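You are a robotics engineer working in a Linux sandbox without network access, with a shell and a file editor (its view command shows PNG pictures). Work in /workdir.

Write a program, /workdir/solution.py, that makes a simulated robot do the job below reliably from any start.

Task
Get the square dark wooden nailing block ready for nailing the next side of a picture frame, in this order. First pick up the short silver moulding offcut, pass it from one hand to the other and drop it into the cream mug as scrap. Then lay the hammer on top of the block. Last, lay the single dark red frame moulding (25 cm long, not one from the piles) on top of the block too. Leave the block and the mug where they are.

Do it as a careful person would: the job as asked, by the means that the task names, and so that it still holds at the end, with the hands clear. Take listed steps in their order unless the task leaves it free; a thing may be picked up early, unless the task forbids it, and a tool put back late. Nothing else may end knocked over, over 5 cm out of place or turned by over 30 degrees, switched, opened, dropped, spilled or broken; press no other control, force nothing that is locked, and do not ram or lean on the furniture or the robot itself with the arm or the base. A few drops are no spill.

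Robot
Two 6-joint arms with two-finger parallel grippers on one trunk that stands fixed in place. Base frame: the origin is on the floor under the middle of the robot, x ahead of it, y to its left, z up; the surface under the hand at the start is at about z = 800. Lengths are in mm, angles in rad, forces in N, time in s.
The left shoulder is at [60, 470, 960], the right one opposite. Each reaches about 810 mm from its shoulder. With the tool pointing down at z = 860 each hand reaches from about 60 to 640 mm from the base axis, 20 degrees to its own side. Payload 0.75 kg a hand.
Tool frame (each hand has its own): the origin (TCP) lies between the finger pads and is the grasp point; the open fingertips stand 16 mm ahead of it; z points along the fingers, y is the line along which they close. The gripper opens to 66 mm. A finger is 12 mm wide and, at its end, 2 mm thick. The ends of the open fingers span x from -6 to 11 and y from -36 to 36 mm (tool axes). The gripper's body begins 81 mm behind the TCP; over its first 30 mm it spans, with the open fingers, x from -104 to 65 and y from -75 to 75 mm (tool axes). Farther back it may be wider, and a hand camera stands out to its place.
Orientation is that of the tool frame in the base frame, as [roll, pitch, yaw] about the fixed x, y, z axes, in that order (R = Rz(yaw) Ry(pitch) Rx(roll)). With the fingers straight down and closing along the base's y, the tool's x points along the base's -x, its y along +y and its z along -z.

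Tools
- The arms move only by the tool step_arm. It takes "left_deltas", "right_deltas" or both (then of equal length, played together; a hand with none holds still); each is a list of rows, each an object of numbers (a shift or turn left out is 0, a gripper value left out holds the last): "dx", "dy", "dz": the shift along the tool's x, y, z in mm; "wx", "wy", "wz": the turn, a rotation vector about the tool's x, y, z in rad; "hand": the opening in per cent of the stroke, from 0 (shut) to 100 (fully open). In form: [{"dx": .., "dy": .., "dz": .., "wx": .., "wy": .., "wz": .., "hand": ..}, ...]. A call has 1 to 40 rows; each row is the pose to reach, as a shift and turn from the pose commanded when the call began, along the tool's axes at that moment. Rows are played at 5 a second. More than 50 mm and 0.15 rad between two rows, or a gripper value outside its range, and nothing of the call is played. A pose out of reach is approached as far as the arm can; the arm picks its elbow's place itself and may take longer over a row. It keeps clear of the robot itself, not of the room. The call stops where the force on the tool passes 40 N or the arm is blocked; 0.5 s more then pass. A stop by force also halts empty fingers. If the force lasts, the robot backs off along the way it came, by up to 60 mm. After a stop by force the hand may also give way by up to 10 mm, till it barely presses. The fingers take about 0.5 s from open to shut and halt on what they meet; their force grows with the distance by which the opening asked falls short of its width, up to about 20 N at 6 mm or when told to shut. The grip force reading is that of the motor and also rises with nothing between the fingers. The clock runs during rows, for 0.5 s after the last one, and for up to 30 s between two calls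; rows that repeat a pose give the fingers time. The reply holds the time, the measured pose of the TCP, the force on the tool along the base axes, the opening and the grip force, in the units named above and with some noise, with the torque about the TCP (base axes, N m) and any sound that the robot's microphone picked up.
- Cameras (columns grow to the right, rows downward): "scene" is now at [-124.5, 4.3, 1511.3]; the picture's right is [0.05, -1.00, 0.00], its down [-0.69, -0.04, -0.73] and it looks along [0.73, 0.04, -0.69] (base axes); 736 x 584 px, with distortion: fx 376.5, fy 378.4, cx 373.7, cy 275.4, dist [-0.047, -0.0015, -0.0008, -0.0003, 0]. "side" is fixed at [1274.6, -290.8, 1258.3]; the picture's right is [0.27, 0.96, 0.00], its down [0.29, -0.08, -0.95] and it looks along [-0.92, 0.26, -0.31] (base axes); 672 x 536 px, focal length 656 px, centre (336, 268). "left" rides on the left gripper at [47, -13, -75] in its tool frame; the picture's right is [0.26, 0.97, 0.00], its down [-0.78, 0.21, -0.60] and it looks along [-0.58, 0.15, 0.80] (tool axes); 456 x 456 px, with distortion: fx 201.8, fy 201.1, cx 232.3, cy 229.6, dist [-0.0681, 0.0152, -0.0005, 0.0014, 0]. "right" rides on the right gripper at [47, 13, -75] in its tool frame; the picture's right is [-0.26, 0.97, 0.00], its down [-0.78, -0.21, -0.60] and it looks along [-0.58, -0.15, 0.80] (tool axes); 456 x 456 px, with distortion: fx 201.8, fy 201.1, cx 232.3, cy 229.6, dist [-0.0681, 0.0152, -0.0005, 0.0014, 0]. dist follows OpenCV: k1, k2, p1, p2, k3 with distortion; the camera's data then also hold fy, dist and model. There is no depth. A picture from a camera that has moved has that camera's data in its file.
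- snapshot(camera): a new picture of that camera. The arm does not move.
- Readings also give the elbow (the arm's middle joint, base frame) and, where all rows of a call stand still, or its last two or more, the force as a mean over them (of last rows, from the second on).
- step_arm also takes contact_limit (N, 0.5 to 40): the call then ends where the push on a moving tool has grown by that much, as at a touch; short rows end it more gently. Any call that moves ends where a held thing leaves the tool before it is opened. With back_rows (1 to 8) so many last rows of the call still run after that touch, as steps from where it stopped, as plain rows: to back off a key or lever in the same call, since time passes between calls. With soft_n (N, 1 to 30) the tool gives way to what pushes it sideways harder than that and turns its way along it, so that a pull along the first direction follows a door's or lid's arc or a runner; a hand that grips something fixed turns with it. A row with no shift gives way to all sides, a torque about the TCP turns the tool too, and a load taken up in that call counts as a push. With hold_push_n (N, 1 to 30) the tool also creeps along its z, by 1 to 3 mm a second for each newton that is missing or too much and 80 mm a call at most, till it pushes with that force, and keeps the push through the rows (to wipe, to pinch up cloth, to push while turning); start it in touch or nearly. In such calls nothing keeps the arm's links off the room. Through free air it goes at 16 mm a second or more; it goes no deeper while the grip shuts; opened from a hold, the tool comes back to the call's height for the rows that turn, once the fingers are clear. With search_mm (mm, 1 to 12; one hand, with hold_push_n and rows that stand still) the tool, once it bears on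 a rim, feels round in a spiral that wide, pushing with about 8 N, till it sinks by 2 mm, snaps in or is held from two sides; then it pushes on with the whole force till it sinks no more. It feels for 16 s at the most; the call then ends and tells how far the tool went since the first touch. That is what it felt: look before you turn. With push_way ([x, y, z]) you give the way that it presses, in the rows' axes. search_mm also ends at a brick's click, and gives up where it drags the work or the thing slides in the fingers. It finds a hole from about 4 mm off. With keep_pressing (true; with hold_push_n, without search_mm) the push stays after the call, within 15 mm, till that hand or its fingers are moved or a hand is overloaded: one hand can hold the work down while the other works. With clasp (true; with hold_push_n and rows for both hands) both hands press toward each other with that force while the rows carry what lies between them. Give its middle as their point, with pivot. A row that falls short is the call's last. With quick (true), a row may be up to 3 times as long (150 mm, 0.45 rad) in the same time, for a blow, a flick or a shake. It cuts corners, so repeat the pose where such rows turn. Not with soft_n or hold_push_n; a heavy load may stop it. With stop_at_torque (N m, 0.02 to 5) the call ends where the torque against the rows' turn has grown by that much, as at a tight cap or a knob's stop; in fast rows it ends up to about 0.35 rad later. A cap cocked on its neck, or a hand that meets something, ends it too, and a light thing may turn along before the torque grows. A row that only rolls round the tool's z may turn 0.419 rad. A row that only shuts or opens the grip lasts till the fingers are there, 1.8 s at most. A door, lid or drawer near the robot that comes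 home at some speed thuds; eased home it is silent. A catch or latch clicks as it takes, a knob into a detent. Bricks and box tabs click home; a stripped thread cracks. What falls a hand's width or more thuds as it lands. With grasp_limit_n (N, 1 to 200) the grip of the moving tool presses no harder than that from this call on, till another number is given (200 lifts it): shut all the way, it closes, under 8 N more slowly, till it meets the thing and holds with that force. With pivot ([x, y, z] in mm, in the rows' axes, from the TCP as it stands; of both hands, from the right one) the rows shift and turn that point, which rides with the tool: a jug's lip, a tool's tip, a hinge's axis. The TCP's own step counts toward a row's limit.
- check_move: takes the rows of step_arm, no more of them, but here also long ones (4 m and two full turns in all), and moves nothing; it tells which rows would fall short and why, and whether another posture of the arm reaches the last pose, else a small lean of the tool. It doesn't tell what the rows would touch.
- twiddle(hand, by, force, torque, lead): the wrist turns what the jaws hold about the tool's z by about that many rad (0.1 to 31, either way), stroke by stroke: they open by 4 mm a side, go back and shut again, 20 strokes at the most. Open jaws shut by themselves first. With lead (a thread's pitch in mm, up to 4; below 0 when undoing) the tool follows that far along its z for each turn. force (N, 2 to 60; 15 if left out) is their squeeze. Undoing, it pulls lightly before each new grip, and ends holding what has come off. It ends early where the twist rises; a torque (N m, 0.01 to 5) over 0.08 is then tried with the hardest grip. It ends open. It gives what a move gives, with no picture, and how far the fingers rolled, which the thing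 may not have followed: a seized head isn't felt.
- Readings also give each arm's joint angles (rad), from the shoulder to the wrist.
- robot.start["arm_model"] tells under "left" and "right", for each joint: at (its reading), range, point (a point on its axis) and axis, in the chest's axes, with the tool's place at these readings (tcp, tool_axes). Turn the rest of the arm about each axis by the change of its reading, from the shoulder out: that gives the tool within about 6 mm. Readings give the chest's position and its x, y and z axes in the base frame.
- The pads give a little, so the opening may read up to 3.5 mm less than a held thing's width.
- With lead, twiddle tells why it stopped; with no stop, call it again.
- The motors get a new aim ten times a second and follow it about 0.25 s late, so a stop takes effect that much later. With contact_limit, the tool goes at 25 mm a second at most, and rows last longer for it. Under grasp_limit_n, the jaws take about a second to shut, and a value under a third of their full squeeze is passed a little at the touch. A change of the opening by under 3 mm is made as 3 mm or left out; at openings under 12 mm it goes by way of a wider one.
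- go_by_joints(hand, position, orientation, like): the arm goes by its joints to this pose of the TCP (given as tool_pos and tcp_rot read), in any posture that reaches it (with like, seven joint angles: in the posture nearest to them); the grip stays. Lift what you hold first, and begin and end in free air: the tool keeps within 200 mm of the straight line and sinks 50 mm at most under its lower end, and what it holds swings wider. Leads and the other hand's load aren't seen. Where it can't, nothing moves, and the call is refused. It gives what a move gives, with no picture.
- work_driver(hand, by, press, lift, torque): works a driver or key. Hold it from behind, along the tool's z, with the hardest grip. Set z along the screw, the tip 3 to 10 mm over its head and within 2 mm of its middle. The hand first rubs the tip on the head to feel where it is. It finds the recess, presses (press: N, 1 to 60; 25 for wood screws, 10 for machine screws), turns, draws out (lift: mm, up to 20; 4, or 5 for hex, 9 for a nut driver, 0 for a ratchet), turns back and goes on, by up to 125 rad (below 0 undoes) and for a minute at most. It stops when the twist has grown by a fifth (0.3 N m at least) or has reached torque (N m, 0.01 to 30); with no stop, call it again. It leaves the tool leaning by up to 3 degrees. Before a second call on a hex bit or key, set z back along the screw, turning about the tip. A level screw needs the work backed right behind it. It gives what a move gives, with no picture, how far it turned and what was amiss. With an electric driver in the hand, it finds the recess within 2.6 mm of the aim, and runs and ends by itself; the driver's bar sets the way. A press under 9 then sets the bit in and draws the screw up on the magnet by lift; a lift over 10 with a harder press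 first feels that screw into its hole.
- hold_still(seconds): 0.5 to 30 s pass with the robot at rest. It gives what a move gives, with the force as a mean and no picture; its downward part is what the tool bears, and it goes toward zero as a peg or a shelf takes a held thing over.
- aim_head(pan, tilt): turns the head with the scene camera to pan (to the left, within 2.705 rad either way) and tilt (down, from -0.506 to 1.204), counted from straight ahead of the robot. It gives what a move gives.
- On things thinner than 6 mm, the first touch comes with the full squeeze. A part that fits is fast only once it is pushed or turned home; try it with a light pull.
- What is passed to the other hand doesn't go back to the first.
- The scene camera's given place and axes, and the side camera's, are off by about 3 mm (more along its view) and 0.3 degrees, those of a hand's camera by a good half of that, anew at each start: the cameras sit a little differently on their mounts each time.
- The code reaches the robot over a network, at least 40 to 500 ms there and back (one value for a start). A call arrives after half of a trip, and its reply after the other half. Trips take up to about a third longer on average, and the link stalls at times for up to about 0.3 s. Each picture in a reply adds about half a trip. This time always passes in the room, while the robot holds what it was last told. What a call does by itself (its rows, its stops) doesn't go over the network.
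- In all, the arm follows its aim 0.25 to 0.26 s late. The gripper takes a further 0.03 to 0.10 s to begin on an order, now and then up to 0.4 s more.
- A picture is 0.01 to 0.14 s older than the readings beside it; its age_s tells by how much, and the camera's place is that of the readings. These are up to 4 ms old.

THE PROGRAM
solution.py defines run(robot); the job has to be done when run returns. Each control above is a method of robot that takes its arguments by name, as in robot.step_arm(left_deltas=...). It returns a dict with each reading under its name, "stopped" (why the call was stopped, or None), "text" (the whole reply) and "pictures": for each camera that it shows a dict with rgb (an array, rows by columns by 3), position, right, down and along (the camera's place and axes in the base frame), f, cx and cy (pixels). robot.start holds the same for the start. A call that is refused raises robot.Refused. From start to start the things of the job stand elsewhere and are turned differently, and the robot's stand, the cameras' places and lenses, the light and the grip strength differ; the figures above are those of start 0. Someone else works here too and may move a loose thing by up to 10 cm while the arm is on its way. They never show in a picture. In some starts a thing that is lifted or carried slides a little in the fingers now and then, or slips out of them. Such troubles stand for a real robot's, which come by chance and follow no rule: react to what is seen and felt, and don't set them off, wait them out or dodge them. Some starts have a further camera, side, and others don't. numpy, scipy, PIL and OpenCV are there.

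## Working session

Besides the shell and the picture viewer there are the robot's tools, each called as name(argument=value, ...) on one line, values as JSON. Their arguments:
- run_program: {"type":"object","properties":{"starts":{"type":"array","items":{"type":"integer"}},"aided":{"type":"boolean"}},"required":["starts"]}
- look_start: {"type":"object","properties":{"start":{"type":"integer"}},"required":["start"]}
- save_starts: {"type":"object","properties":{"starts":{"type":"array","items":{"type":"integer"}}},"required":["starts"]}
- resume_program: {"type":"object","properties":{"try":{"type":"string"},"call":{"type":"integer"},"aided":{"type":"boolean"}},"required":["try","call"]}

Start 0 reads:
t: 0.0
left_tool_pos: [275.1, 92.4, 1081.5]
left_tcp_rot: [3.133, -0.005, 3.14]
left_wrist_force: [-0.5, -0.7, 0.8]
left_torque: [0.04, -0.04, 0.02]
left_gripper_width: 66.0
left_gripper_force: 0.1
left_joint angles: [1.052, 0.283, 0.0, 1.122, 0.0, 1.747, 1.051]
left_elbow: [130.0, 347.9, 1232.0]
right_tool_pos: [264.3, -119.2, 1115.8]
right_tcp_rot: [-3.131, -0.004, -3.141]
right_wrist_force: [0.1, 0.6, 0.6]
right_torque: [0.03, 0.01, -0.01]
right_gripper_width: 66.0
right_gripper_force: 0.0
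right_joint angles: [1.044, 0.197, 0.0, 1.127, -0.002, 1.827, 1.044]
right_elbow: [119.0, -368.8, 1243.2]
chest position: [-0.0, 0.2, 960.0]
chest axes: [[1.0, -0.0002, 0.0], [0.0002, 1.0, 0.0], [0.0, 0.0, 1.0]]
head pan, tilt: [0.052, 0.757]
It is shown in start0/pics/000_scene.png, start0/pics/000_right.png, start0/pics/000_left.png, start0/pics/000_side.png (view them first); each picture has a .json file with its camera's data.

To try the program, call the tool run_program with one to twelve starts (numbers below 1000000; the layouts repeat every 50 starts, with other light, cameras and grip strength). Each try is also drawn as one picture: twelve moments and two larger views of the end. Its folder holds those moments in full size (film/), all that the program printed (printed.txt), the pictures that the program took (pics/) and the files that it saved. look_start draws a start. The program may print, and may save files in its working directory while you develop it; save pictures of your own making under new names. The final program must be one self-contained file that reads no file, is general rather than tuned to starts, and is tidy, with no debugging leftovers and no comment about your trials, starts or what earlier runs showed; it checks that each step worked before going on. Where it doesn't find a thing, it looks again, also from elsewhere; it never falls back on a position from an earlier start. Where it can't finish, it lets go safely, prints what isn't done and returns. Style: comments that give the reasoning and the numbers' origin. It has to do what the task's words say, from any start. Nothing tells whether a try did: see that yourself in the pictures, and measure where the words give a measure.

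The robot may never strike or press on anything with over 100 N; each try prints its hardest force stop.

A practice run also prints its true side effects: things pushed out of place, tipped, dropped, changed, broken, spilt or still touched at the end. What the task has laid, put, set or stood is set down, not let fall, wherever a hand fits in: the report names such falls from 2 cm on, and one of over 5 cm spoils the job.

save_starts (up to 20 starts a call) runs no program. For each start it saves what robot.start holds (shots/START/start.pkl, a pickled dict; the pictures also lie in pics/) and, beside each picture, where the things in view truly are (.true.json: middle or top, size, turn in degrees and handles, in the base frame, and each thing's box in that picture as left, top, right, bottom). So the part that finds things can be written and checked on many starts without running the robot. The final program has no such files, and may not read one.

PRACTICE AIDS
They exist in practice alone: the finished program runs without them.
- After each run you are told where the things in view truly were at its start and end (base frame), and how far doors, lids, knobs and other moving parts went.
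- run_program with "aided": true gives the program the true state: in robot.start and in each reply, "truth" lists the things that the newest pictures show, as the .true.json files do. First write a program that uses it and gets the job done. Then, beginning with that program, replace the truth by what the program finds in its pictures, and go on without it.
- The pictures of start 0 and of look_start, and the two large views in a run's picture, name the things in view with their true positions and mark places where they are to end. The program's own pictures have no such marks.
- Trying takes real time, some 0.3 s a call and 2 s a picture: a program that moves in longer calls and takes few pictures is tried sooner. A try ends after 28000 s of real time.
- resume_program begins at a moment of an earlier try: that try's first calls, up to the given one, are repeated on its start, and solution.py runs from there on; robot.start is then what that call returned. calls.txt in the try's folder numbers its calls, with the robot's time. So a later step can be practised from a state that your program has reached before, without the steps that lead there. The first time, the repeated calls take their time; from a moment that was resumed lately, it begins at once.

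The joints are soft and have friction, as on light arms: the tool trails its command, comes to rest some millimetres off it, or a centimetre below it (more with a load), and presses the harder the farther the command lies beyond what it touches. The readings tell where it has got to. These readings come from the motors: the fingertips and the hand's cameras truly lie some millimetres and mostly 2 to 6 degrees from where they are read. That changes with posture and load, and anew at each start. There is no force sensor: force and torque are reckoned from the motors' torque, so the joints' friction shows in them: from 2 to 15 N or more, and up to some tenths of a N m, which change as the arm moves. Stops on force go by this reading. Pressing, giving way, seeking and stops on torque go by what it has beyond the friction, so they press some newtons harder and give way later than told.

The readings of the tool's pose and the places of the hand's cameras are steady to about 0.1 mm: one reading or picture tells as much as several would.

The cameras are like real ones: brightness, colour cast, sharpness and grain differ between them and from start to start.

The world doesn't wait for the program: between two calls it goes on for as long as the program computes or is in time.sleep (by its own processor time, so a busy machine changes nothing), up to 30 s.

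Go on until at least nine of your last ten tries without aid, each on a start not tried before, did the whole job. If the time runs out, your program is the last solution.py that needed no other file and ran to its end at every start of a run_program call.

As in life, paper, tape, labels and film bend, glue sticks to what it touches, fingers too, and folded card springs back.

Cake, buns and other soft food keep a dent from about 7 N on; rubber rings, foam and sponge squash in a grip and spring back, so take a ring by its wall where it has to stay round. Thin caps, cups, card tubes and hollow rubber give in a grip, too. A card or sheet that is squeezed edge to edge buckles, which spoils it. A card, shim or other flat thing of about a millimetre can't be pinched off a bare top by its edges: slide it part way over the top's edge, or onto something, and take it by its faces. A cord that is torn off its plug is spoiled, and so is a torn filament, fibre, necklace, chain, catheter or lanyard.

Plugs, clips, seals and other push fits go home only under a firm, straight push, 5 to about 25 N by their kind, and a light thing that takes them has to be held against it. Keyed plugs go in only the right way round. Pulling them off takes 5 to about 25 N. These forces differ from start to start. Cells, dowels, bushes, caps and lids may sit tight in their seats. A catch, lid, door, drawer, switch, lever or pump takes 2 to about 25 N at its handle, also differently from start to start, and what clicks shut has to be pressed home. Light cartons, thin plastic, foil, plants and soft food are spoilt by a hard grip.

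```bash
cd /workdir; ls -laR . | head -50; cat start0/pics/*.json; nproc; free -g; python3 -c "import cv2, scipy, numpy; print(cv2.__version__, scipy.__version__, numpy.__version__)"; pip list 2>/dev/null
```

```text
.:
total 16
drwxr-xr-x  4 agent agent 4096 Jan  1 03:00 .
drwxr-xr-x 22 root  root  4096 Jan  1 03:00 ..
drwxr-xr-x  2 agent agent 4096 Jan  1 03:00 pics
drwxr-xr-x  3 agent agent 4096 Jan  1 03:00 start0

./pics:
total 8
drwxr-xr-x 2 agent agent 4096 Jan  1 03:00 .
drwxr-xr-x 4 agent agent 4096 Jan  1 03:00 ..

./start0:
total 12
drwxr-xr-x 3 agent agent 4096 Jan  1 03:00 .
drwxr-xr-x 4 agent agent 4096 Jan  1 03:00 ..
drwxr-xr-x 2 agent agent 4096 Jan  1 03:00 pics

./start0/pics:
total 1612
drwxr-xr-x 2 agent agent   4096 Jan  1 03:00 .
drwxr-xr-x 3 agent agent   4096 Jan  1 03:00 ..
-rw-r--r-- 1 agent agent    274 Jan  1  1970 000_left.json
-rw-r--r-- 1 agent agent 289581 Jan  1  1970 000_left.png
-rw-r--r-- 1 agent agent    278 Jan  1  1970 000_right.json
-rw-r--r-- 1 agent agent 298266 Jan  1  1970 000_right.png
-rw-r--r-- 1 agent agent    275 Jan  1  1970 000_scene.json
-rw-r--r-- 1 agent agent 593356 Jan  1  1970 000_scene.png
-rw-r--r-- 1 agent agent    195 Jan  1  1970 000_side.json
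-rw-r--r-- 1 agent agent 438374 Jan  1  1970 000_side.png
{"position": [229.4, 78.2, 1157.2], "right": [-0.2554, 0.9668, 0.0088], "down": [0.7788, 0.2003, 0.5943], "along": [0.5728, 0.1587, -0.8042], "f": 201.8, "cx": 232.3, "cy": 229.6, "fy": 201.1, "dist": [-0.0681, 0.0152, -0.0005, 0.0014, 0], "model": "radial", "age_s": 0.023}{"position": [217.7, -105.5, 1191.1], "right": [0.2556, 0.9667, -0.0112], "down": [0.7776, -0.1988, 0.5964], "along": [0.5744, -0.1612, -0.8025], "f": 201.8, "cx": 232.3, "cy": 229.6, "fy": 201.1, "dist": [-0.0681, 0.0152, -0.0005, 0.0014, 0], "model": "radial", "age_s": 0.041}{"position": [-124.5, 4.3, 1511.3], "right": [0.0513, -0.9987, 0.0], "down": [-0.6865, -0.0353, -0.7262], "along": [0.7253, 0.0372, -0.6874], "f": 376.5, "cx": 373.7, "cy": 275.4, "fy": 378.4, "dist": [-0.047, -0.0015, -0.0008, -0.0003, 0], "model": "radial", "age_s": 0.032}{"position": [1274.6, -290.8, 1258.3], "right": [0.2721, 0.9623, 0.0], "down": [0.2947, -0.0833, -0.952], "along": [-0.916, 0.2591, -0.3062], "f": 656.4, "cx": 336.0, "cy": 268.0, "age_s": 0.036}2
               total        used        free      shared  buff/cache   available
Mem:               3           0           3           0           0           3
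Swap:              0           0           0
4.12.0 1.16.1 2.3.5
```

View /workdir/start0/pics/000_scene.png

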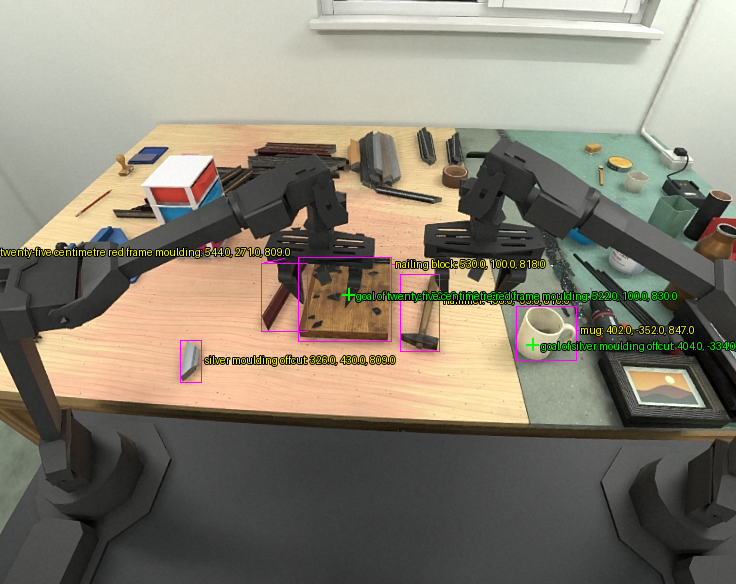

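View /workdir/start0/pics/000_right.png

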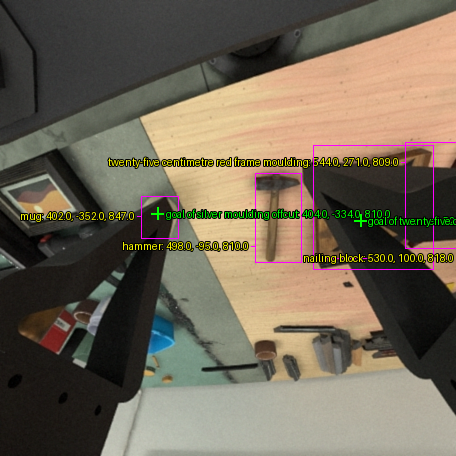

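View /workdir/start0/pics/000_left.png

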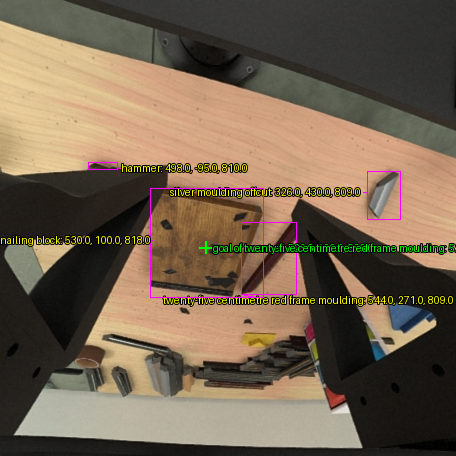

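View /workdir/start0/pics/000_side.png

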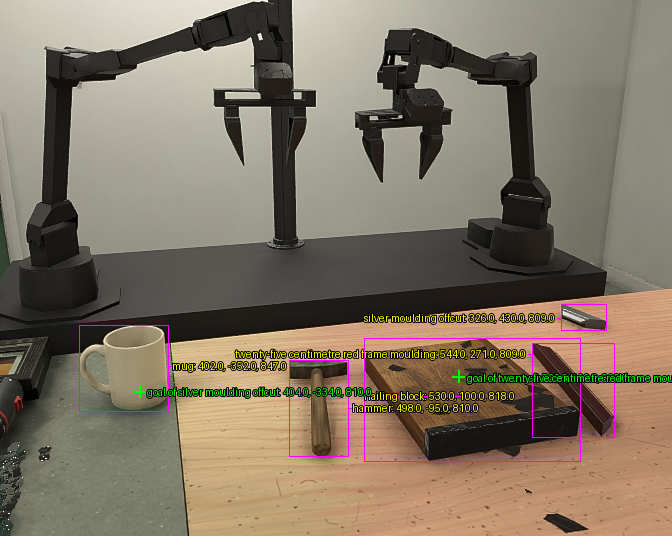

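save_starts(starts=[0,1,2,3,4,5,6,7,8,9,10,11,12,13,14,15,16,17,18,19])

```text
shots/0: start.pkl, pics/000_scene.true.json, pics/000_right.true.json, pics/000_left.true.json, pics/000_side.true.json
shots/1: start.pkl, pics/000_scene.true.json, pics/000_right.true.json, pics/000_left.true.json, pics/000_side.true.json
shots/2: start.pkl, pics/000_scene.true.json, pics/000_right.true.json, pics/000_left.true.json, pics/000_side.true.json
shots/3: start.pkl, pics/000_scene.true.json, pics/000_right.true.json, pics/000_left.true.json, pics/000_side.true.json
shots/4: start.pkl, pics/000_scene.true.json, pics/000_right.true.json, pics/000_left.true.json, pics/000_side.true.json
shots/5: start.pkl, pics/000_scene.true.json, pics/000_right.true.json, pics/000_left.true.json, pics/000_side.true.json
shots/6: start.pkl, pics/000_scene.true.json, pics/000_right.true.json, pics/000_left.true.json, pics/000_side.true.json
shots/7: start.pkl, pics/000_scene.true.json, pics/000_right.true.json, pics/000_left.true.json, pics/000_side.true.json
shots/8: start.pkl, pics/000_scene.true.json, pics/000_right.true.json, pics/000_left.true.json, pics/000_side.true.json
shots/9: start.pkl, pics/000_scene.true.json, pics/000_right.true.json, pics/000_left.true.json, pics/000_side.true.json
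shots/10: start.pkl, pics/000_scene.true.json, pics/000_right.true.json, pics/000_left.true.json, pics/000_side.true.json
shots/11: start.pkl, pics/000_scene.true.json, pics/000_right.true.json, pics/000_left.true.json, pics/000_side.true.json
shots/12: start.pkl, pics/000_scene.true.json, pics/000_right.true.json, pics/000_left.true.json, pics/000_side.true.json
shots/13: start.pkl, pics/000_scene.true.json, pics/000_right.true.json, pics/000_left.true.json, pics/000_side.true.json
shots/14: start.pkl, pics/000_scene.true.json, pics/000_right.true.json, pics/000_left.true.json, pics/000_side.true.json
shots/15: start.pkl, pics/000_scene.true.json, pics/000_right.true.json, pics/000_left.true.json, pics/000_side.true.json
shots/16: start.pkl, pics/000_scene.true.json, pics/000_right.true.json, pics/000_left.true.json, pics/000_side.true.json
shots/17: start.pkl, pics/000_scene.true.json, pics/000_right.true.json, pics/000_left.true.json, pics/000_side.true.json
shots/18: start.pkl, pics/000_scene.true.json, pics/000_right.true.json, pics/000_left.true.json, pics/000_side.true.json
shots/19: start.pkl, pics/000_scene.true.json, pics/000_right.true.json, pics/000_left.true.json, pics/000_side.true.json
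```

```bash
cd /workdir; ls -R shots/0; cat shots/0/pics/000_scene.true.json; echo; cat shots/0/pics/000_left.true.json; python3 -c "
import pickle
d=pickle.load(open('shots/0/start.pkl','rb'))
for k,v in d.items():
    if k=='pictures':
        for c,p in v.items(): print(c,{a:(b if a!='rgb' else b.shape) for a,b in p.items()})
    else: print(k,':',v)
"
```

```text
shots/0:
pics
start.pkl

shots/0/pics:
000_left.json
000_left.png
000_left.true.json
000_right.json
000_right.png
000_right.true.json
000_scene.json
000_scene.png
000_scene.true.json
000_side.json
000_side.png
000_side.true.json
{"time_s": 0.0, "things": [{"name": "silver moulding offcut", "centre": [326.0, 430.0, 809.0], "size": [100.0, 30.0, 18.0], "yaw": -165.0, "tilt": 0, "foot_top_z": [800.0, 818.0], "box": [180, 340, 201, 382]}, {"name": "mug", "centre": [402.0, -352.0, 847.0], "size": [116.0, 78.0, 95.0], "yaw": -95.0, "tilt": 0, "foot_top_z": [800.0, 895.0], "handles": [[397.0, -405.0, 855.0]], "box": [516, 306, 576, 360]}, {"name": "hammer", "centre": [498.0, -95.0, 810.0], "size": [234.0, 87.0, 21.0], "yaw": -12.0, "tilt": 0, "foot_top_z": [800.0, 821.0], "handles": [[549.0, -109.0, 810.0]], "box": [400, 274, 439, 351]}, {"name": "nailing block", "top": [522.0, 100.0, 830.0], "size": [190.0, 220.0], "yaw": -91.0}, {"name": "twenty-five centimetre red frame moulding", "centre": [544.0, 271.0, 809.0], "size": [251.0, 30.0, 18.0], "yaw": -12.0, "tilt": 0, "foot_top_z": [800.0, 818.0], "box": [261, 263, 307, 331]}, {"name": "nailing block", "centre": [530.0, 100.0, 818.0], "size": [206.0, 250.0, 37.0], "yaw": -90.0, "tilt": 0, "foot_top_z": [800.0, 837.0], "box": [298, 257, 391, 341]}]}
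{"time_s": 0.0, "things": [{"name": "silver moulding offcut", "centre": [326.0, 430.0, 809.0], "size": [100.0, 30.0, 18.0], "yaw": -165.0, "tilt": 0, "foot_top_z": [800.0, 818.0], "box": [367, 171, 400, 219]}, {"name": "mug", "centre": [402.0, -352.0, 847.0], "size": [116.0, 78.0, 95.0], "yaw": -95.0, "tilt": 0, "foot_top_z": [800.0, 895.0], "handles": [[397.0, -405.0, 855.0]]}, {"name": "hammer", "centre": [498.0, -95.0, 810.0], "size": [234.0, 87.0, 21.0], "yaw": -12.0, "tilt": 0, "foot_top_z": [800.0, 821.0], "handles": [[549.0, -109.0, 810.0]], "box": [88, 162, 117, 169]}, {"name": "nailing block", "top": [522.0, 100.0, 830.0], "size": [190.0, 220.0], "yaw": -91.0}, {"name": "twenty-five centimetre red frame moulding", "centre": [544.0, 271.0, 809.0], "size": [251.0, 30.0, 18.0], "yaw": -12.0, "tilt": 0, "foot_top_z": [800.0, 818.0], "box": [241, 222, 296, 294]}, {"name": "nailing block", "centre": [530.0, 100.0, 818.0], "size": [206.0, 250.0, 37.0], "yaw": -90.0, "tilt": 0, "foot_top_z": [800.0, 837.0], "box": [150, 188, 263, 297]}]}stopped : None
text : t: 0.0
left_tool_pos: [275.1, 92.4, 1081.5]
left_tcp_rot: [3.133, -0.005, 3.14]
left_wrist_force: [-0.5, -0.7, 0.8]
left_torque: [0.04, -0.04, 0.02]
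left_gripper_width: 66.0
left_gripper_force: 0.1
left_joint angles: [1.052, 0.283, 0.0, 1.122, 0.0, 1.747, 1.051]
left_elbow: [130.0, 347.9, 1232.0]
right_tool_pos: [264.3, -119.2, 1115.8]
right_tcp_rot: [-3.131, -0.004, -3.141]
right_wrist_force: [0.1, 0.6, 0.6]
right_torque: [0.03, 0.01, -0.01]
right_gripper_width: 66.0
right_gripper_force: 0.0
right_joint angles: [1.044, 0.197, 0.0, 1.127, -0.002, 1.827, 1.044]
right_elbow: [119.0, -368.8, 1243.2]
chest position: [-0.0, 0.2, 960.0]
chest axes: [[1.0, -0.0002, 0.0], [0.0002, 1.0, 0.0], [0.0, 0.0, 1.0]]
head pan, tilt: [0.052, 0.757]
t : 0.0
left_tool_pos : [275.1, 92.4, 1081.5]
left_tcp_rot : [3.133, -0.005, 3.14]
left_wrist_force : [-0.5, -0.7, 0.8]
left_torque : [0.04, -0.04, 0.02]
left_gripper_width : 66.0
left_gripper_force : 0.1
left_joint angles : [1.052, 0.283, 0.0, 1.122, 0.0, 1.747, 1.051]
left_elbow : [130.0, 347.9, 1232.0]
right_tool_pos : [264.3, -119.2, 1115.8]
right_tcp_rot : [-3.131, -0.004, -3.141]
right_wrist_force : [0.1, 0.6, 0.6]
right_torque : [0.03, 0.01, -0.01]
right_gripper_width : 66.0
right_gripper_force : 0.0
right_joint angles : [1.044, 0.197, 0.0, 1.127, -0.002, 1.827, 1.044]
right_elbow : [119.0, -368.8, 1243.2]
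chest position : [-0.0, 0.2, 960.0]
chest axes : [[1.0, -0.0002, 0.0], [0.0002, 1.0, 0.0], [0.0, 0.0, 1.0]]
head pan, tilt : [0.052, 0.757]
scene {'position': array([-124.5,    4.3, 1511.3]), 'right': array([ 0.0513, -0.9987,  0.    ]), 'down': array([-0.6865, -0.0353, -0.7262]), 'along': array([ 0.7253,  0.0372, -0.6874]), 'f': 376.5, 'cx': 373.7, 'cy': 275.4, 'fy': 378.4, 'dist': array([-0.047 , -0.0015, -0.0008, -0.0003,  0.    ]), 'model': 'radial', 'age_s': 0.032, 'rgb': (584, 736, 3)}
right {'position': array([ 217.7, -105.5, 1191.1]), 'right': array([ 0.2556,  0.9667, -0.0112]), 'down': array([ 0.7776, -0.1988,  0.5964]), 'along': array([ 0.5744, -0.1612, -0.8025]), 'f': 201.8, 'cx': 232.3, 'cy': 229.6, 'fy': 201.1, 'dist': array([-0.0681,  0.0152, -0.0005,  0.0014,  0.    ]), 'model': 'radial', 'age_s': 0.041, 'rgb': (456, 456, 3)}
left {'position': array([ 229.4,   78.2, 1157.2]), 'right': array([-0.2554,  0.9668,  0.0088]), 'down': array([0.7788, 0.2003, 0.5943]), 'along': array([ 0.5728,  0.1587, -0.8042]), 'f': 201.8, 'cx': 232.3, 'cy': 229.6, 'fy': 201.1, 'dist': array([-0.0681,  0.0152, -0.0005,  0.0014,  0.    ]), 'model': 'radial', 'age_s': 0.023, 'rgb': (456, 456, 3)}
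side {'position': array([1274.6, -290.8, 1258.3]), 'right': array([0.2721, 0.9623, 0.    ]), 'down': array([ 0.2947, -0.0833, -0.952 ]), 'along': array([-0.916 ,  0.2591, -0.3062]), 'f': 656.4, 'cx': 336.0, 'cy': 268.0, 'age_s': 0.036, 'rgb': (536, 672, 3)}
arm_model : {'left': {'at': [1.05296, 0.28187, 0.0, 1.1226, 0.00035, 1.74777, 1.05104], 'range': [[-3.05433, 3.05433], [-1.81514, 1.22173], [0.0, 0.0], [0.03491, 3.10669], [-3.05433, 3.05433], [-1.8326, 2.19911], [-3.05433, 3.05433]], 'point': [[60.0, 470.0, -48.0], [60.0, 470.0, 0.0], [60.0, 470.0, 0.0], [129.6, 347.8, 271.6], [227.3, 176.4, 304.7], [276.1, 90.7, 321.3], [275.5, 91.7, 216.5]], 'axis': [[0.0, 0.0, -1.0], [0.8689, 0.495, 0.0], [0.0, 0.0, 0.0], [0.8689, 0.495, 0.0], [-0.4882, 0.8569, -0.1656], [0.8689, 0.495, -0.0004], [0.0056, -0.009, 0.9999]], 'slides': [False, False, False, False, False, False, False], 'tcp': [275.1, 92.5, 121.5], 'tool_axes': [[-1.0, 0.0011, 0.0048], [0.0012, 1.0, 0.009], [-0.0048, 0.009, -0.9999]]}, 'right': {'at': [1.04441, 0.1967, 0.0, 1.12801, -0.00192, 1.82719, 1.04318], 'range': [[-3.05433, 3.05433], [-1.81514, 1.22173], [0.0, 0.0], [0.03491, 3.10669], [-3.05433, 3.05433], [-1.8326, 2.19911], [-3.05433, 3.05433]], 'point': [[60.0, -470.0, -48.1], [60.0, -470.0, 0.0], [60.0, -470.0, 0.0], [118.8, -368.8, 282.6], [216.3, -201.1, 331.3], [265.0, -117.2, 355.7], [264.6, -118.3, 250.9]], 'axis': [[0.0, 0.0, 1.0], [-0.8646, 0.5024, 0.0], [0.0, 0.0, 0.0], [-0.8646, 0.5024, 0.0], [0.4873, 0.8386, 0.2436], [-0.8644, 0.5028, -0.0019], [-0.0036, -0.0099, -0.9999]], 'slides': [False, False, False, False, False, False, False], 'tcp': [264.4, -119.2, 155.9], 'tool_axes': [[-1.0, 0.0001, 0.0028], [0.0001, 1.0, -0.0099], [-0.0028, -0.0099, -0.9999]]}}
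```

save_starts(starts=[20,21,22,23,24,25,26,27,28,29,30,31,32,33,34,35,36,37,38,39])

```text
shots/20: start.pkl, pics/000_scene.true.json, pics/000_right.true.json, pics/000_left.true.json, pics/000_side.true.json
shots/21: start.pkl, pics/000_scene.true.json, pics/000_right.true.json, pics/000_left.true.json, pics/000_side.true.json
shots/22: start.pkl, pics/000_scene.true.json, pics/000_right.true.json, pics/000_left.true.json, pics/000_side.true.json
shots/23: start.pkl, pics/000_scene.true.json, pics/000_right.true.json, pics/000_left.true.json, pics/000_side.true.json
shots/24: start.pkl, pics/000_scene.true.json, pics/000_right.true.json, pics/000_left.true.json, pics/000_side.true.json
shots/25: start.pkl, pics/000_scene.true.json, pics/000_right.true.json, pics/000_left.true.json, pics/000_side.true.json
shots/26: start.pkl, pics/000_scene.true.json, pics/000_right.true.json, pics/000_left.true.json, pics/000_side.true.json
shots/27: start.pkl, pics/000_scene.true.json, pics/000_right.true.json, pics/000_left.true.json, pics/000_side.true.json
shots/28: start.pkl, pics/000_scene.true.json, pics/000_right.true.json, pics/000_left.true.json, pics/000_side.true.json
shots/29: start.pkl, pics/000_scene.true.json, pics/000_right.true.json, pics/000_left.true.json, pics/000_side.true.json
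shots/30: start.pkl, pics/000_scene.true.json, pics/000_right.true.json, pics/000_left.true.json, pics/000_side.true.json
shots/31: start.pkl, pics/000_scene.true.json, pics/000_right.true.json, pics/000_left.true.json, pics/000_side.true.json
shots/32: start.pkl, pics/000_scene.true.json, pics/000_right.true.json, pics/000_left.true.json, pics/000_side.true.json
shots/33: start.pkl, pics/000_scene.true.json, pics/000_right.true.json, pics/000_left.true.json, pics/000_side.true.json
shots/34: start.pkl, pics/000_scene.true.json, pics/000_right.true.json, pics/000_left.true.json, pics/000_side.true.json
shots/35: start.pkl, pics/000_scene.true.json, pics/000_right.true.json, pics/000_left.true.json, pics/000_side.true.json
shots/36: start.pkl, pics/000_scene.true.json, pics/000_right.true.json, pics/000_left.true.json, pics/000_side.true.json
shots/37: start.pkl, pics/000_scene.true.json, pics/000_right.true.json, pics/000_left.true.json, pics/000_side.true.json
shots/38: start.pkl, pics/000_scene.true.json, pics/000_right.true.json, pics/000_left.true.json, pics/000_side.true.json
shots/39: start.pkl, pics/000_scene.true.json, pics/000_right.true.json, pics/000_left.true.json, pics/000_side.true.json
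```

```bash
cd /workdir; cat > tab.py <<'E'
import pickle,json,glob,os,sys
import numpy as np
for s in sorted(int(x) for x in os.listdir('shots')):
    d=pickle.load(open(f'shots/{s}/start.pkl','rb'))
    th={}
    for f in glob.glob(f'shots/{s}/pics/*.true.json'):
        for t in json.load(open(f))['things']:
            th[t['name']+('_top' if 'top' in t else '')]=t
    print(s,list(d['pictures']),d['head pan, tilt'],d['chest position'],np.round(d['pictures']['scene']['position']),d['pictures']['scene']['rgb'].shape,d['pictures']['scene']['f'],d['pictures']['left']['rgb'].shape,d['pictures']['left']['f'],d['left_tool_pos'],d['right_tool_pos'])
    for k,t in th.items():
        print('    ',k[:22].ljust(22),t.get('centre',t.get('top')),t['size'],t['yaw'],t.get('handles',''))
E
python3 tab.py | head -150
```

```text
0 ['scene', 'right', 'left', 'side'] [0.052, 0.757] [-0.0, 0.2, 960.0] [-124.    4. 1511.] (584, 736, 3) 376.5 (456, 456, 3) 201.8 [275.1, 92.4, 1081.5] [264.3, -119.2, 1115.8]
     silver moulding offcut [326.0, 430.0, 809.0] [100.0, 30.0, 18.0] -165.0 
     mug                    [402.0, -352.0, 847.0] [116.0, 78.0, 95.0] -95.0 [[397.0, -405.0, 855.0]]
     hammer                 [498.0, -95.0, 810.0] [234.0, 87.0, 21.0] -12.0 [[549.0, -109.0, 810.0]]
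     nailing block_top      [522.0, 100.0, 830.0] [190.0, 220.0] -91.0 
     twenty-five centimetre [544.0, 271.0, 809.0] [251.0, 30.0, 18.0] -12.0 
     nailing block          [530.0, 100.0, 818.0] [206.0, 250.0, 37.0] -90.0 
1 ['scene', 'right', 'left', 'side'] [0.096, 0.819] [-0.2, 0.1, 960.2] [-128.    8. 1506.] (584, 736, 3) 414.9 (456, 456, 3) 201.8 [276.1, 88.2, 1080.9] [308.6, -173.7, 1081.4]
     silver moulding offcut [299.0, 399.0, 809.0] [100.0, 30.0, 18.0] -2.0 
     mug                    [279.0, -286.0, 847.0] [116.0, 78.0, 95.0] -65.0 [[302.0, -335.0, 855.0]]
     hammer                 [584.0, -248.0, 810.0] [234.0, 87.0, 21.0] -61.0 [[606.0, -296.0, 810.0]]
     nailing block_top      [522.0, 50.0, 830.0] [190.0, 220.0] -91.0 
     twenty-five centimetre [503.0, 356.0, 809.0] [251.0, 30.0, 18.0] -125.0 
     nailing block          [530.0, 50.0, 818.0] [206.0, 250.0, 37.0] -90.0 
2 ['scene', 'right', 'left', 'side'] [-0.141, 0.899] [0.0, 0.1, 960.0] [-132.  -11. 1500.] (584, 736, 3) 364.5 (456, 456, 3) 201.8 [287.4, 43.9, 1079.4] [306.7, -177.5, 1125.3]
     silver moulding offcut [385.0, 401.0, 809.0] [100.0, 30.0, 18.0] -63.0 
     mug                    [423.0, -420.0, 847.0] [116.0, 78.0, 95.0] -28.0 [[470.0, -445.0, 855.0]]
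     hammer                 [628.0, -242.0, 810.0] [234.0, 87.0, 21.0] -18.0 [[677.0, -261.0, 810.0]]
     nailing block_top      [522.0, 50.0, 830.0] [190.0, 220.0] -91.0 
     twenty-five centimetre [531.0, 279.0, 809.0] [251.0, 30.0, 18.0] -12.0 
     nailing block          [530.0, 50.0, 818.0] [206.0, 250.0, 37.0] -90.0 
3 ['scene', 'right', 'left', 'side'] [0.143, 0.845] [-0.1, 0.0, 960.0] [-129.   11. 1504.] (584, 736, 3) 355.6 (456, 456, 3) 201.8 [267.4, 112.7, 1080.6] [266.9, -113.8, 1081.5]
     silver moulding offcut [390.0, 416.0, 809.0] [100.0, 30.0, 18.0] 159.0 
     mug                    [352.0, -217.0, 847.0] [116.0, 78.0, 95.0] -159.0 [[302.0, -236.0, 855.0]]
     hammer                 [653.0, -238.0, 810.0] [234.0, 87.0, 21.0] -78.0 [[660.0, -290.0, 810.0]]
     nailing block_top      [522.0, 50.0, 830.0] [190.0, 220.0] -91.0 
     twenty-five centimetre [397.0, 239.0, 809.0] [251.0, 30.0, 18.0] 13.0 
     nailing block          [530.0, 50.0, 818.0] [206.0, 250.0, 37.0] -90.0 
4 ['scene', 'right', 'left', 'side'] [0.087, 0.763] [0.0, -0.1, 960.0] [-125.    7. 1511.] (584, 736, 3) 360.2 (456, 456, 3) 201.8 [283.4, 63.4, 1080.7] [309.8, -171.4, 1129.9]
     silver moulding offcut [303.0, 203.0, 809.0] [100.0, 30.0, 18.0] 117.0 
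     mug                    [398.0, -233.0, 847.0] [116.0, 78.0, 95.0] 89.0 [[399.0, -180.0, 855.0]]
     hammer                 [549.0, -354.0, 810.0] [234.0, 87.0, 21.0] -93.0 [[543.0, -406.0, 810.0]]
     nailing block_top      [522.0, 0.0, 830.0] [190.0, 220.0] -91.0 
     twenty-five centimetre [490.0, 273.0, 809.0] [251.0, 30.0, 18.0] -48.0 
     nailing block          [530.0, 0.0, 818.0] [206.0, 250.0, 37.0] -90.0 
5 ['scene', 'right', 'left', 'side'] [0.12, 0.946] [-0.1, 0.1, 959.9] [-135.    9. 1497.] (584, 736, 3) 413.4 (456, 456, 3) 201.8 [275.0, 93.7, 1081.0] [268.3, -111.0, 1123.8]
     silver moulding offcut [345.0, 208.0, 809.0] [100.0, 30.0, 18.0] 137.0 
     mug                    [342.0, -281.0, 847.0] [116.0, 78.0, 95.0] -81.0 [[350.0, -334.0, 855.0]]
     hammer                 [638.0, -229.0, 810.0] [234.0, 87.0, 21.0] 20.0 [[688.0, -215.0, 810.0]]
     nailing block_top      [572.0, 50.0, 830.0] [190.0, 220.0] -91.0 
     twenty-five centimetre [480.0, 333.0, 809.0] [251.0, 30.0, 18.0] -115.0 
     nailing block          [580.0, 50.0, 818.0] [206.0, 250.0, 37.0] -90.0 
6 ['scene', 'right', 'left', 'side'] [0.003, 0.717] [-0.1, 0.0, 960.0] [-123.    0. 1515.] (584, 736, 3) 413.8 (456, 456, 3) 201.8 [277.1, 86.7, 1081.1] [313.8, -165.3, 1081.4]
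     silver moulding offcut [493.0, 338.0, 809.0] [100.0, 30.0, 18.0] -90.0 
     mug                    [354.0, -318.0, 847.0] [116.0, 78.0, 95.0] 64.0 [[378.0, -270.0, 855.0]]
     hammer                 [549.0, -344.0, 810.0] [234.0, 87.0, 21.0] -125.0 [[517.0, -385.0, 810.0]]
     nailing block_top      [572.0, 50.0, 830.0] [190.0, 220.0] -91.0 
     twenty-five centimetre [571.0, 357.0, 809.0] [251.0, 30.0, 18.0] 102.0 
     nailing block          [580.0, 50.0, 818.0] [206.0, 250.0, 37.0] -90.0 
7 ['scene', 'right', 'left', 'side'] [0.138, 0.806] [0.2, -0.1, 960.0] [-127.   11. 1507.] (584, 736, 3) 425.2 (456, 456, 3) 201.8 [262.6, 124.4, 1119.1] [264.9, -117.8, 1080.8]
     silver moulding offcut [262.0, 330.0, 809.0] [100.0, 30.0, 18.0] 77.0 
     mug                    [343.0, -222.0, 847.0] [116.0, 78.0, 95.0] -6.0 [[396.0, -228.0, 855.0]]
     hammer                 [541.0, -216.0, 810.0] [234.0, 87.0, 21.0] -104.0 [[526.0, -266.0, 810.0]]
     nailing block_top      [522.0, 100.0, 830.0] [190.0, 220.0] -91.0 
     twenty-five centimetre [504.0, 377.0, 809.0] [251.0, 30.0, 18.0] 82.0 
     nailing block          [530.0, 100.0, 818.0] [206.0, 250.0, 37.0] -90.0 
8 ['scene', 'right', 'left', 'side'] [0.058, 0.885] [0.1, -0.1, 959.9] [-131.    4. 1501.] (584, 736, 3) 417.5 (456, 456, 3) 201.8 [264.0, 120.5, 1123.9] [261.4, -125.6, 1081.0]
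     silver moulding offcut [423.0, 401.0, 809.0] [100.0, 30.0, 18.0] 53.0 
     mug                    [273.0, -244.0, 847.0] [116.0, 78.0, 95.0] -40.0 [[314.0, -278.0, 855.0]]
     hammer                 [704.0, -155.0, 810.0] [234.0, 87.0, 21.0] -8.0 [[755.0, -166.0, 810.0]]
     nailing block_top      [522.0, 50.0, 830.0] [190.0, 220.0] -91.0 
     twenty-five centimetre [557.0, 289.0, 809.0] [251.0, 30.0, 18.0] 68.0 
     nailing block          [530.0, 50.0, 818.0] [206.0, 250.0, 37.0] -90.0 
9 ['scene', 'right', 'left', 'side'] [0.08, 0.867] [-0.0, 0.1, 960.1] [-130.    6. 1503.] (584, 736, 3) 386.6 (456, 456, 3) 201.8 [274.0, 96.6, 1081.4] [273.5, -96.7, 1080.6]
     silver moulding offcut [348.0, 269.0, 809.0] [100.0, 30.0, 18.0] -46.0 
     mug                    [296.0, -190.0, 847.0] [116.0, 78.0, 95.0] 46.0 [[333.0, -151.0, 855.0]]
     hammer                 [702.0, -223.0, 810.0] [234.0, 87.0, 21.0] -22.0 [[749.0, -245.0, 810.0]]
     nailing block_top      [522.0, 50.0, 830.0] [190.0, 220.0] -91.0 
     twenty-five centimetre [575.0, 292.0, 809.0] [251.0, 30.0, 18.0] 24.0 
     nailing block          [530.0, 50.0, 818.0] [206.0, 250.0, 37.0] -90.0 
10 ['scene', 'right', 'left', 'side'] [-0.11, 0.948] [-0.1, 0.1, 960.0] [-135.   -8. 1496.] (584, 736, 3) 433.8 (456, 456, 3) 201.8 [280.3, 75.8, 1080.8] [300.7, -187.6, 1132.3]
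     silver moulding offcut [259.0, 279.0, 809.0] [100.0, 30.0, 18.0] 120.0 
     mug                    [370.0, -373.0, 847.0] [116.0, 78.0, 95.0] 101.0 [[360.0, -320.0, 855.0]]
     hammer                 [601.0, -332.0, 810.0] [234.0, 87.0, 21.0] -113.0 [[577.0, -379.0, 810.0]]
     nailing block_top      [522.0, 0.0, 830.0] [190.0, 220.0] -91.0 
     twenty-five centimetre [447.0, 274.0, 809.0] [251.0, 30.0, 18.0] 89.0 
     nailing block          [530.0, 0.0, 818.0] [206.0, 250.0, 37.0] -90.0 
11 ['scene', 'right', 'left', 'side'] [0.005, 0.803] [-0.0, -0.0, 960.0] [-126.    0. 1508.] (584, 736, 3) 364.1 (456, 456, 3) 201.8 [287.6, 39.1, 1079.6] [302.4, -184.2, 1108.2]
     silver moulding offcut [292.0, 354.0, 809.0] [100.0, 30.0, 18.0] 27.0 
     mug                    [303.0, -405.0, 847.0] [116.0, 78.0, 95.0] 136.0 [[265.0, -368.0, 855.0]]
     hammer                 [581.0, -275.0, 810.0] [234.0, 87.0, 21.0] -31.0 [[624.0, -305.0, 810.0]]
     nailing block_top      [522.0, 0.0, 830.0] [190.0, 220.0] -91.0 
     twenty-five centimetre [553.0, 292.0, 809.0] [251.0, 30.0, 18.0] 141.0 
     nailing block          [530.0, 0.0, 818.0] [206.0, 250.0, 37.0] -90.0 
12 ['scene', 'right', 'left', 'side'] [-0.073, 0.951] [-0.1, -0.2, 959.9] [-135.   -5. 1496.] (584, 736, 3) 401.5 (456, 456, 3) 201.8 [264.8, 118.5, 1081.5] [310.9, -171.4, 1112.7]
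     silver moulding offcut [327.0, 353.0, 809.0] [100.0, 30.0, 18.0] 60.0 
     mug                    [359.0, -271.0, 847.0] [116.0, 78.0, 95.0] 18.0 [[410.0, -254.0, 855.0]]
     hammer                 [596.0, -302.0, 810.0] [234.0, 87.0, 21.0] -131.0 [[559.0, -339.0, 810.0]]
     nailing block_top      [572.0, 50.0, 830.0] [190.0, 220.0] -91.0 
     twenty-five centimetre [565.0, 328.0, 809.0] [251.0, 30.0, 18.0] 35.0 
     nailing block          [580.0, 50.0, 818.0] [206.0, 250.0, 37.0] -90.0 
13 ['scene', 'right', 'left', 'side'] [-0.059, 1.058] [-0.0, -0.1, 960.0] [-141.   -4. 1489.] (584, 736, 3) 366.5 (456, 456, 3) 201.8 [281.2, 71.4, 1080.0] [288.6, -204.7, 1140.2]
     silver moulding offcut [237.0, 198.0, 809.0] [100.0, 30.0, 18.0] 85.0 
     mug                    [386.0, -388.0, 847.0] [116.0, 78.0, 95.0] -22.0 [[435.0, -408.0, 855.0]]
     hammer                 [571.0, -173.0, 810.0] [234.0, 87.0, 21.0] -1.0 [[623.0, -177.0, 810.0]]
     nailing block_top      [522.0, 0.0, 830.0] [190.0, 220.0] -91.0 
     twenty-five centimetre [524.0, 316.0, 809.0] [251.0, 30.0, 18.0] -121.0 
     nailing block          [530.0, 0.0, 818.0] [206.0, 250.0, 37.0] -90.0 
14 ['scene', 'right', 'left', 'side'] [-0.028, 1.066] [-0.2, -0.1, 959.9] [-142.   -2. 1488.] (584, 736, 3) 366.8 (456, 456, 3) 201.8 [264.9, 118.2, 1081.8] [263.0, -123.4, 1081.2]
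     silver moulding offcut [303.0, 388.0, 809.0] [100.0, 30.0, 18.0] -150.0 
     mug                    [330.0, -239.0, 847.0] [116.0, 78.0, 95.0] -57.0 [[359.0, -284.0, 855.0]]
     hammer                 [539.0, -225.0, 810.0] [234.0, 87.0, 21.0] -135.0 [[499.0, -259.0, 810.0]]
     nailing block_top      [522.0, 50.0, 830.0] [190.0, 220.0] -91.0 
     twenty-five centimetre [454.0, 312.0, 809.0] [251.0, 30.0, 18.0] 101.0 
     nailing block          [530.0, 50.0, 818.0] [206.0, 250.0, 37.0] -90.0 
15 ['scene', 'right', 'left', 'side'] [0.023, 0.777] [0.1, 0.0, 960.1] [-125.    2. 1510.] (584, 736, 3) 433.4 (456, 456, 3) 201.8 [275.1, 92.6, 1080.3] [268.5, -109.6, 1107.3]
     silver moulding offcut [276.0, 420.0, 809.0] [100.0, 30.0, 18.0] -159.0 
     mug                    [314.0, -361.0, 847.0] [116.0, 78.0, 95.0] -73.0 [[329.0, -413.0, 855.0]]
     hammer                 [653.0, -170.0, 810.0] [234.0, 87.0, 21.0] -84.0 [[655.0, -222.0, 810.0]]
     nailing block_top      [522.0, 100.0, 830.0] [190.0, 220.0] -91.0 
     twenty-five centimetre [393.0, 372.0, 809.0] [251.0, 30.0, 18.0] -77.0 
     nailing block          [530.0, 100.0, 818.0] [206.0, 250.0, 37.0] -90.0 
16 ['scene', 'right', 'left', 'side'] [-0.058, 1.038] [-0.0, -0.2, 960.1] [-140.   -4. 1490.] (584, 736, 3) 401.1 (456, 456, 3) 201.8 [272.2, 102.4, 1081.0] [268.5, -110.2, 1081.1]
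     silver moulding offcut [269.0, 320.0, 809.0] [100.0, 30.0, 18.0] -124.0 
     mug                    [323.0, -171.0, 847.0] [116.0, 78.0, 95.0] -180.0 [[269.0, -172.0, 855.0]]
     hammer                 [535.0, -257.0, 810.0] [234.0, 87.0, 21.0] -66.0 [[553.0, -306.0, 810.0]]
     nailing block_top      [522.0, 50.0, 830.0] [190.0, 220.0] -91.0 
     twenty-five centimetre [547.0, 369.0, 809.0] [251.0, 30.0, 18.0] 158.0 
     nailing block          [530.0, 50.0, 818.0] [206.0, 250.0, 37.0] -90.0 
17 ['scene', 'right', 'left', 'side'] [0.031, 0.766] [-0.0, -0.2, 959.9] [-125.    3. 1511.] (584, 736, 3) 347.4 (456, 456, 3) 201.8 [316.4, 159.7, 1082.1] [273.1, -98.0, 1080.1]
     silver moulding offcut [431.0, 476.0, 809.0] [100.0, 30.0, 18.0] 103.0 
     mug                    [325.0, -361.0, 847.0] [116.0, 78.0, 95.0] -136.0 [[286.0, -398.0, 855.0]]
     hammer                 [385.0, -82.0, 810.0] [234.0, 87.0, 21.0] 178.0 [[333.0, -77.0, 810.0]]
     nailing block_top      [522.0, 100.0, 830.0] [190.0, 220.0] -91.0 
     twenty-five centimetre [590.0, 368.0, 809.0] [251.0, 30.0, 18.0] -82.0 
     nailing block          [530.0, 100.0, 818.0] [206.0, 250.0, 37.0] -90.0 
18 ['scene', 'right', 'left', 'side'] [-0.059, 0.766] [0.2, -0.1, 960.0] [-125.   -5. 1511.] (584, 736, 3) 421.0 (456, 456, 3) 201.8 [282.6, 65.3, 1080.7] [300.1, -188.0, 1129.4]
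     silver moulding offcut [416.0, 396.0, 809.0] [100.0, 30.0, 18.0] 97.0 
     mug                    [405.0, -285.0, 847.0] [116.0, 78.0, 95.0] 37.0 [[448.0, -253.0, 855.0]]
     hammer                 [608.0, -330.0, 810.0] [234.0, 87.0, 21.0] -123.0 [[577.0, -372.0, 810.0]]
     nailing block_top      [572.0, 50.0, 830.0] [190.0, 220.0] -91.0 
     twenty-five centimetre [571.0, 324.0, 809.0] [251.0, 30.0, 18.0] -141.0 
     nailing block          [580.0, 50.0, 818.0] [206.0, 250.0, 37.0] -90.0 
19 ['scene', 'right', 'left', 'side'] [0.138, 0.888] [-0.1, -0.0, 960.1] [-132.   10. 1501.] (584, 736, 3) 355.8 (456, 456, 3) 201.8 [275.9, 91.0, 1080.8] [336.7, -247.9, 1082.2]
     silver moulding offcut [234.0, 251.0, 809.0] [100.0, 30.0, 18.0] -84.0 
     mug                    [423.0, -310.0, 847.0] [116.0, 78.0, 95.0] -62.0 [[448.0, -357.0, 855.0]]
     hammer                 [710.0, -276.0, 810.0] [234.0, 87.0, 21.0] -24.0 [[756.0, -300.0, 810.0]]
     nailing block_top      [522.0, 0.0, 830.0] [190.0, 220.0] -91.0 
     twenty-five centimetre [414.0, 197.0, 809.0] [251.0, 30.0, 18.0] -178.0 
     nailing block          [530.0, 0.0, 818.0] [206.0, 250.0, 37.0] -90.0 Traceback (most recent call last):
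  File "/workdir/tab.py", line 11, in <module>
    print('    ',k[:22].ljust(22),t.get('centre',t.get('top')),t['size'],t['yaw'],t.get('handles',''))
                                                               ~^^^^^^^^
KeyError: 'size'
```

```bash
cd /workdir; cat > tab.py <<'E'
import pickle,json,glob,os,sys
import numpy as np
for s in sorted(int(x) for x in os.listdir('shots')):
    if s<20: continue
    d=pickle.load(open(f'shots/{s}/start.pkl','rb'))
    th={}
    for f in glob.glob(f'shots/{s}/pics/*.true.json'):
        for t in json.load(open(f))['things']:
            th[t['name']+('_top' if 'top' in t else '')]=t
    print(s,' | '.join(f"{k[:6]} {[int(x) for x in t.get('centre',t.get('top',[0,0]))[:2]]} {t.get('yaw')}" if 'size' in t else str(t) for k,t in th.items() if not k.endswith('_top')))
E
python3 tab.py
cat > mont.py <<'E'
import sys,cv2,numpy as np
def mont(files,out,cols=3,scale=1.0):
    ims=[cv2.imread(f) if isinstance(f,str) else f for f in files]
    ims=[cv2.resize(i,None,fx=scale,fy=scale,interpolation=cv2.INTER_AREA if scale<1 else cv2.INTER_CUBIC) for i in ims]
    h=max(i.shape[0] for i in ims); w=max(i.shape[1] for i in ims)
    rows=(len(ims)+cols-1)//cols
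    M=np.zeros((rows*h,cols*w,3),np.uint8)
    for k,i in enumerate(ims):
        M[k//cols*h:k//cols*h+i.shape[0],k%cols*w:k%cols*w+i.shape[1]]=i
    cv2.imwrite(out,M)
if __name__=='__main__':
    mont(sys.argv[4:],sys.argv[1],int(sys.argv[2]),float(sys.argv[3]))
E
mkdir -p v; python3 mont.py v/m1.png 3 0.9 shots/{1,2,3,4,5,6,7,8,9}/pics/000_scene.png
```

```text
20 silver [352, 413] 113.0 | mug [317, -359] -129.0 | hammer [548, -264] -134.0 | twenty [560, 225] -5.0 | nailin [530, 0] -90.0
21 silver [331, 424] -67.0 | mug [314, -189] 133.0 | hammer [538, -287] -74.0 | twenty [428, 207] 9.0 | nailin [530, 50] -90.0
22 silver [241, 329] -106.0 | mug [275, -172] 50.0 | hammer [524, -279] -72.0 | twenty [472, 197] -8.0 | nailin [530, 50] -90.0
23 silver [346, 314] -123.0 | mug [349, -324] 136.0 | hammer [533, -263] -113.0 | twenty [570, 313] -142.0 | nailin [580, 50] -90.0
24 silver [521, 361] 109.0 | mug [366, -342] 76.0 | hammer [684, -130] -10.0 | twenty [447, 297] -94.0 | nailin [580, 50] -90.0
25 silver [363, 397] -22.0 | mug [283, -170] 108.0 | hammer [543, -253] -45.0 | twenty [558, 270] -6.0 | nailin [530, 50] -90.0
26 silver [468, 272] -58.0 | mug [302, -280] -147.0 | hammer [706, -246] -14.0 | twenty [606, 247] -90.0 | nailin [530, 0] -90.0 | {'name': 'drill speed switch', 'centre': [423.0, -587.0, 826.0], 'handles': [[423.0, -583.0, 826.0]], 'moves': 'slides', 'axis': [1.0, -0.06, -0.01], 'now': 0.0, 'shut_open': [0.0, 10.0]}
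27 silver [306, 418] -1.0 | mug [325, -269] 159.0 | hammer [561, -252] -26.0 | twenty [509, 363] 22.0 | nailin [530, 50] -90.0
28 silver [445, 412] 36.0 | mug [309, -113] -129.0 | hammer [553, -306] -80.0 | twenty [447, 287] 165.0 | nailin [530, 100] -90.0
29 silver [381, 406] 171.0 | mug [286, -233] -79.0 | hammer [595, -235] -77.0 | twenty [473, 365] -87.0 | nailin [530, 50] -90.0
30 silver [356, 434] 158.0 | mug [334, -356] -88.0 | hammer [583, -209] -88.0 | twenty [370, 155] -87.0 | nailin [530, 50] -90.0 | {'name': 'drill speed switch', 'centre': [423.0, -537.0, 826.0], 'handles': [[423.0, -533.0, 826.0]], 'moves': 'slides', 'axis': [1.0, -0.06, -0.01], 'now': 0.0, 'shut_open': [0.0, 10.0]} | {'name': 'drill clutch ring', 'centre': [487.0, -568.0, 825.0], 'handles': [[484.0, -568.0, 825.0]], 'moves': 'turns', 'axis': [1.0, -0.06, -0.01], 'pivot': [484.0, -568.0, 825.0], 'now': -0.0, 'shut_open': [0.0, 288.0]} | cordle [423, -610] -3.0
31 silver [345, 452] -169.0 | mug [308, -170] -25.0 | hammer [580, -187] 3.0 | twenty [601, 322] 49.0 | nailin [530, 50] -90.0
32 silver [423, 357] -160.0 | mug [342, -152] 35.0 | hammer [588, -272] -89.0 | twenty [514, 261] -8.0 | nailin [530, 100] -90.0
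33 silver [286, 220] -174.0 | mug [349, -335] 73.0 | hammer [465, -181] -175.0 | twenty [584, 258] -29.0 | nailin [530, 0] -90.0
34 silver [294, 408] 104.0 | mug [379, -268] 112.0 | hammer [583, -300] -52.0 | twenty [529, 322] -117.0 | nailin [530, 50] -90.0
35 silver [392, 456] -10.0 | mug [330, -409] 5.0 | hammer [586, -214] -84.0 | twenty [534, 296] -88.0 | nailin [530, 50] -90.0 | {'name': 'drill speed switch', 'centre': [423.0, -537.0, 826.0], 'handles': [[423.0, -533.0, 826.0]], 'moves': 'slides', 'axis': [1.0, -0.06, -0.01], 'now': 0.0, 'shut_open': [0.0, 10.0]} | {'name': 'drill clutch ring', 'centre': [487.0, -568.0, 825.0], 'handles': [[484.0, -568.0, 825.0]], 'moves': 'turns', 'axis': [1.0, -0.06, -0.01], 'pivot': [484.0, -568.0, 825.0], 'now': -0.0, 'shut_open': [0.0, 288.0]} | cordle [423, -610] -3.0
36 silver [397, 257] 96.0 | mug [362, -185] -88.0 | hammer [587, -325] -46.0 | twenty [580, 323] 140.0 | nailin [580, 50] -90.0
37 silver [373, 480] 126.0 | mug [433, -196] 175.0 | hammer [686, -232] -29.0 | twenty [593, 311] 177.0 | nailin [530, 100] -90.0
38 silver [378, 240] -118.0 | mug [406, -423] 4.0 | hammer [631, -332] -28.0 | twenty [569, 258] -114.0 | nailin [580, 0] -90.0 | {'name': 'drill speed switch', 'centre': [473.0, -587.0, 826.0], 'handles': [[473.0, -583.0, 826.0]], 'moves': 'slides', 'axis': [1.0, -0.06, -0.01], 'now': 0.0, 'shut_open': [0.0, 10.0]}
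39 silver [272, 269] -123.0 | mug [362, -269] -73.0 | hammer [593, -305] -55.0 | twenty [519, 250] -1.0 | nailin [530, 0] -90.0 | {'name': 'drill speed switch', 'centre': [423.0, -587.0, 826.0], 'handles': [[423.0, -583.0, 826.0]], 'moves': 'slides', 'axis': [1.0, -0.06, -0.01], 'now': 0.0, 'shut_open': [0.0, 10.0]}
```

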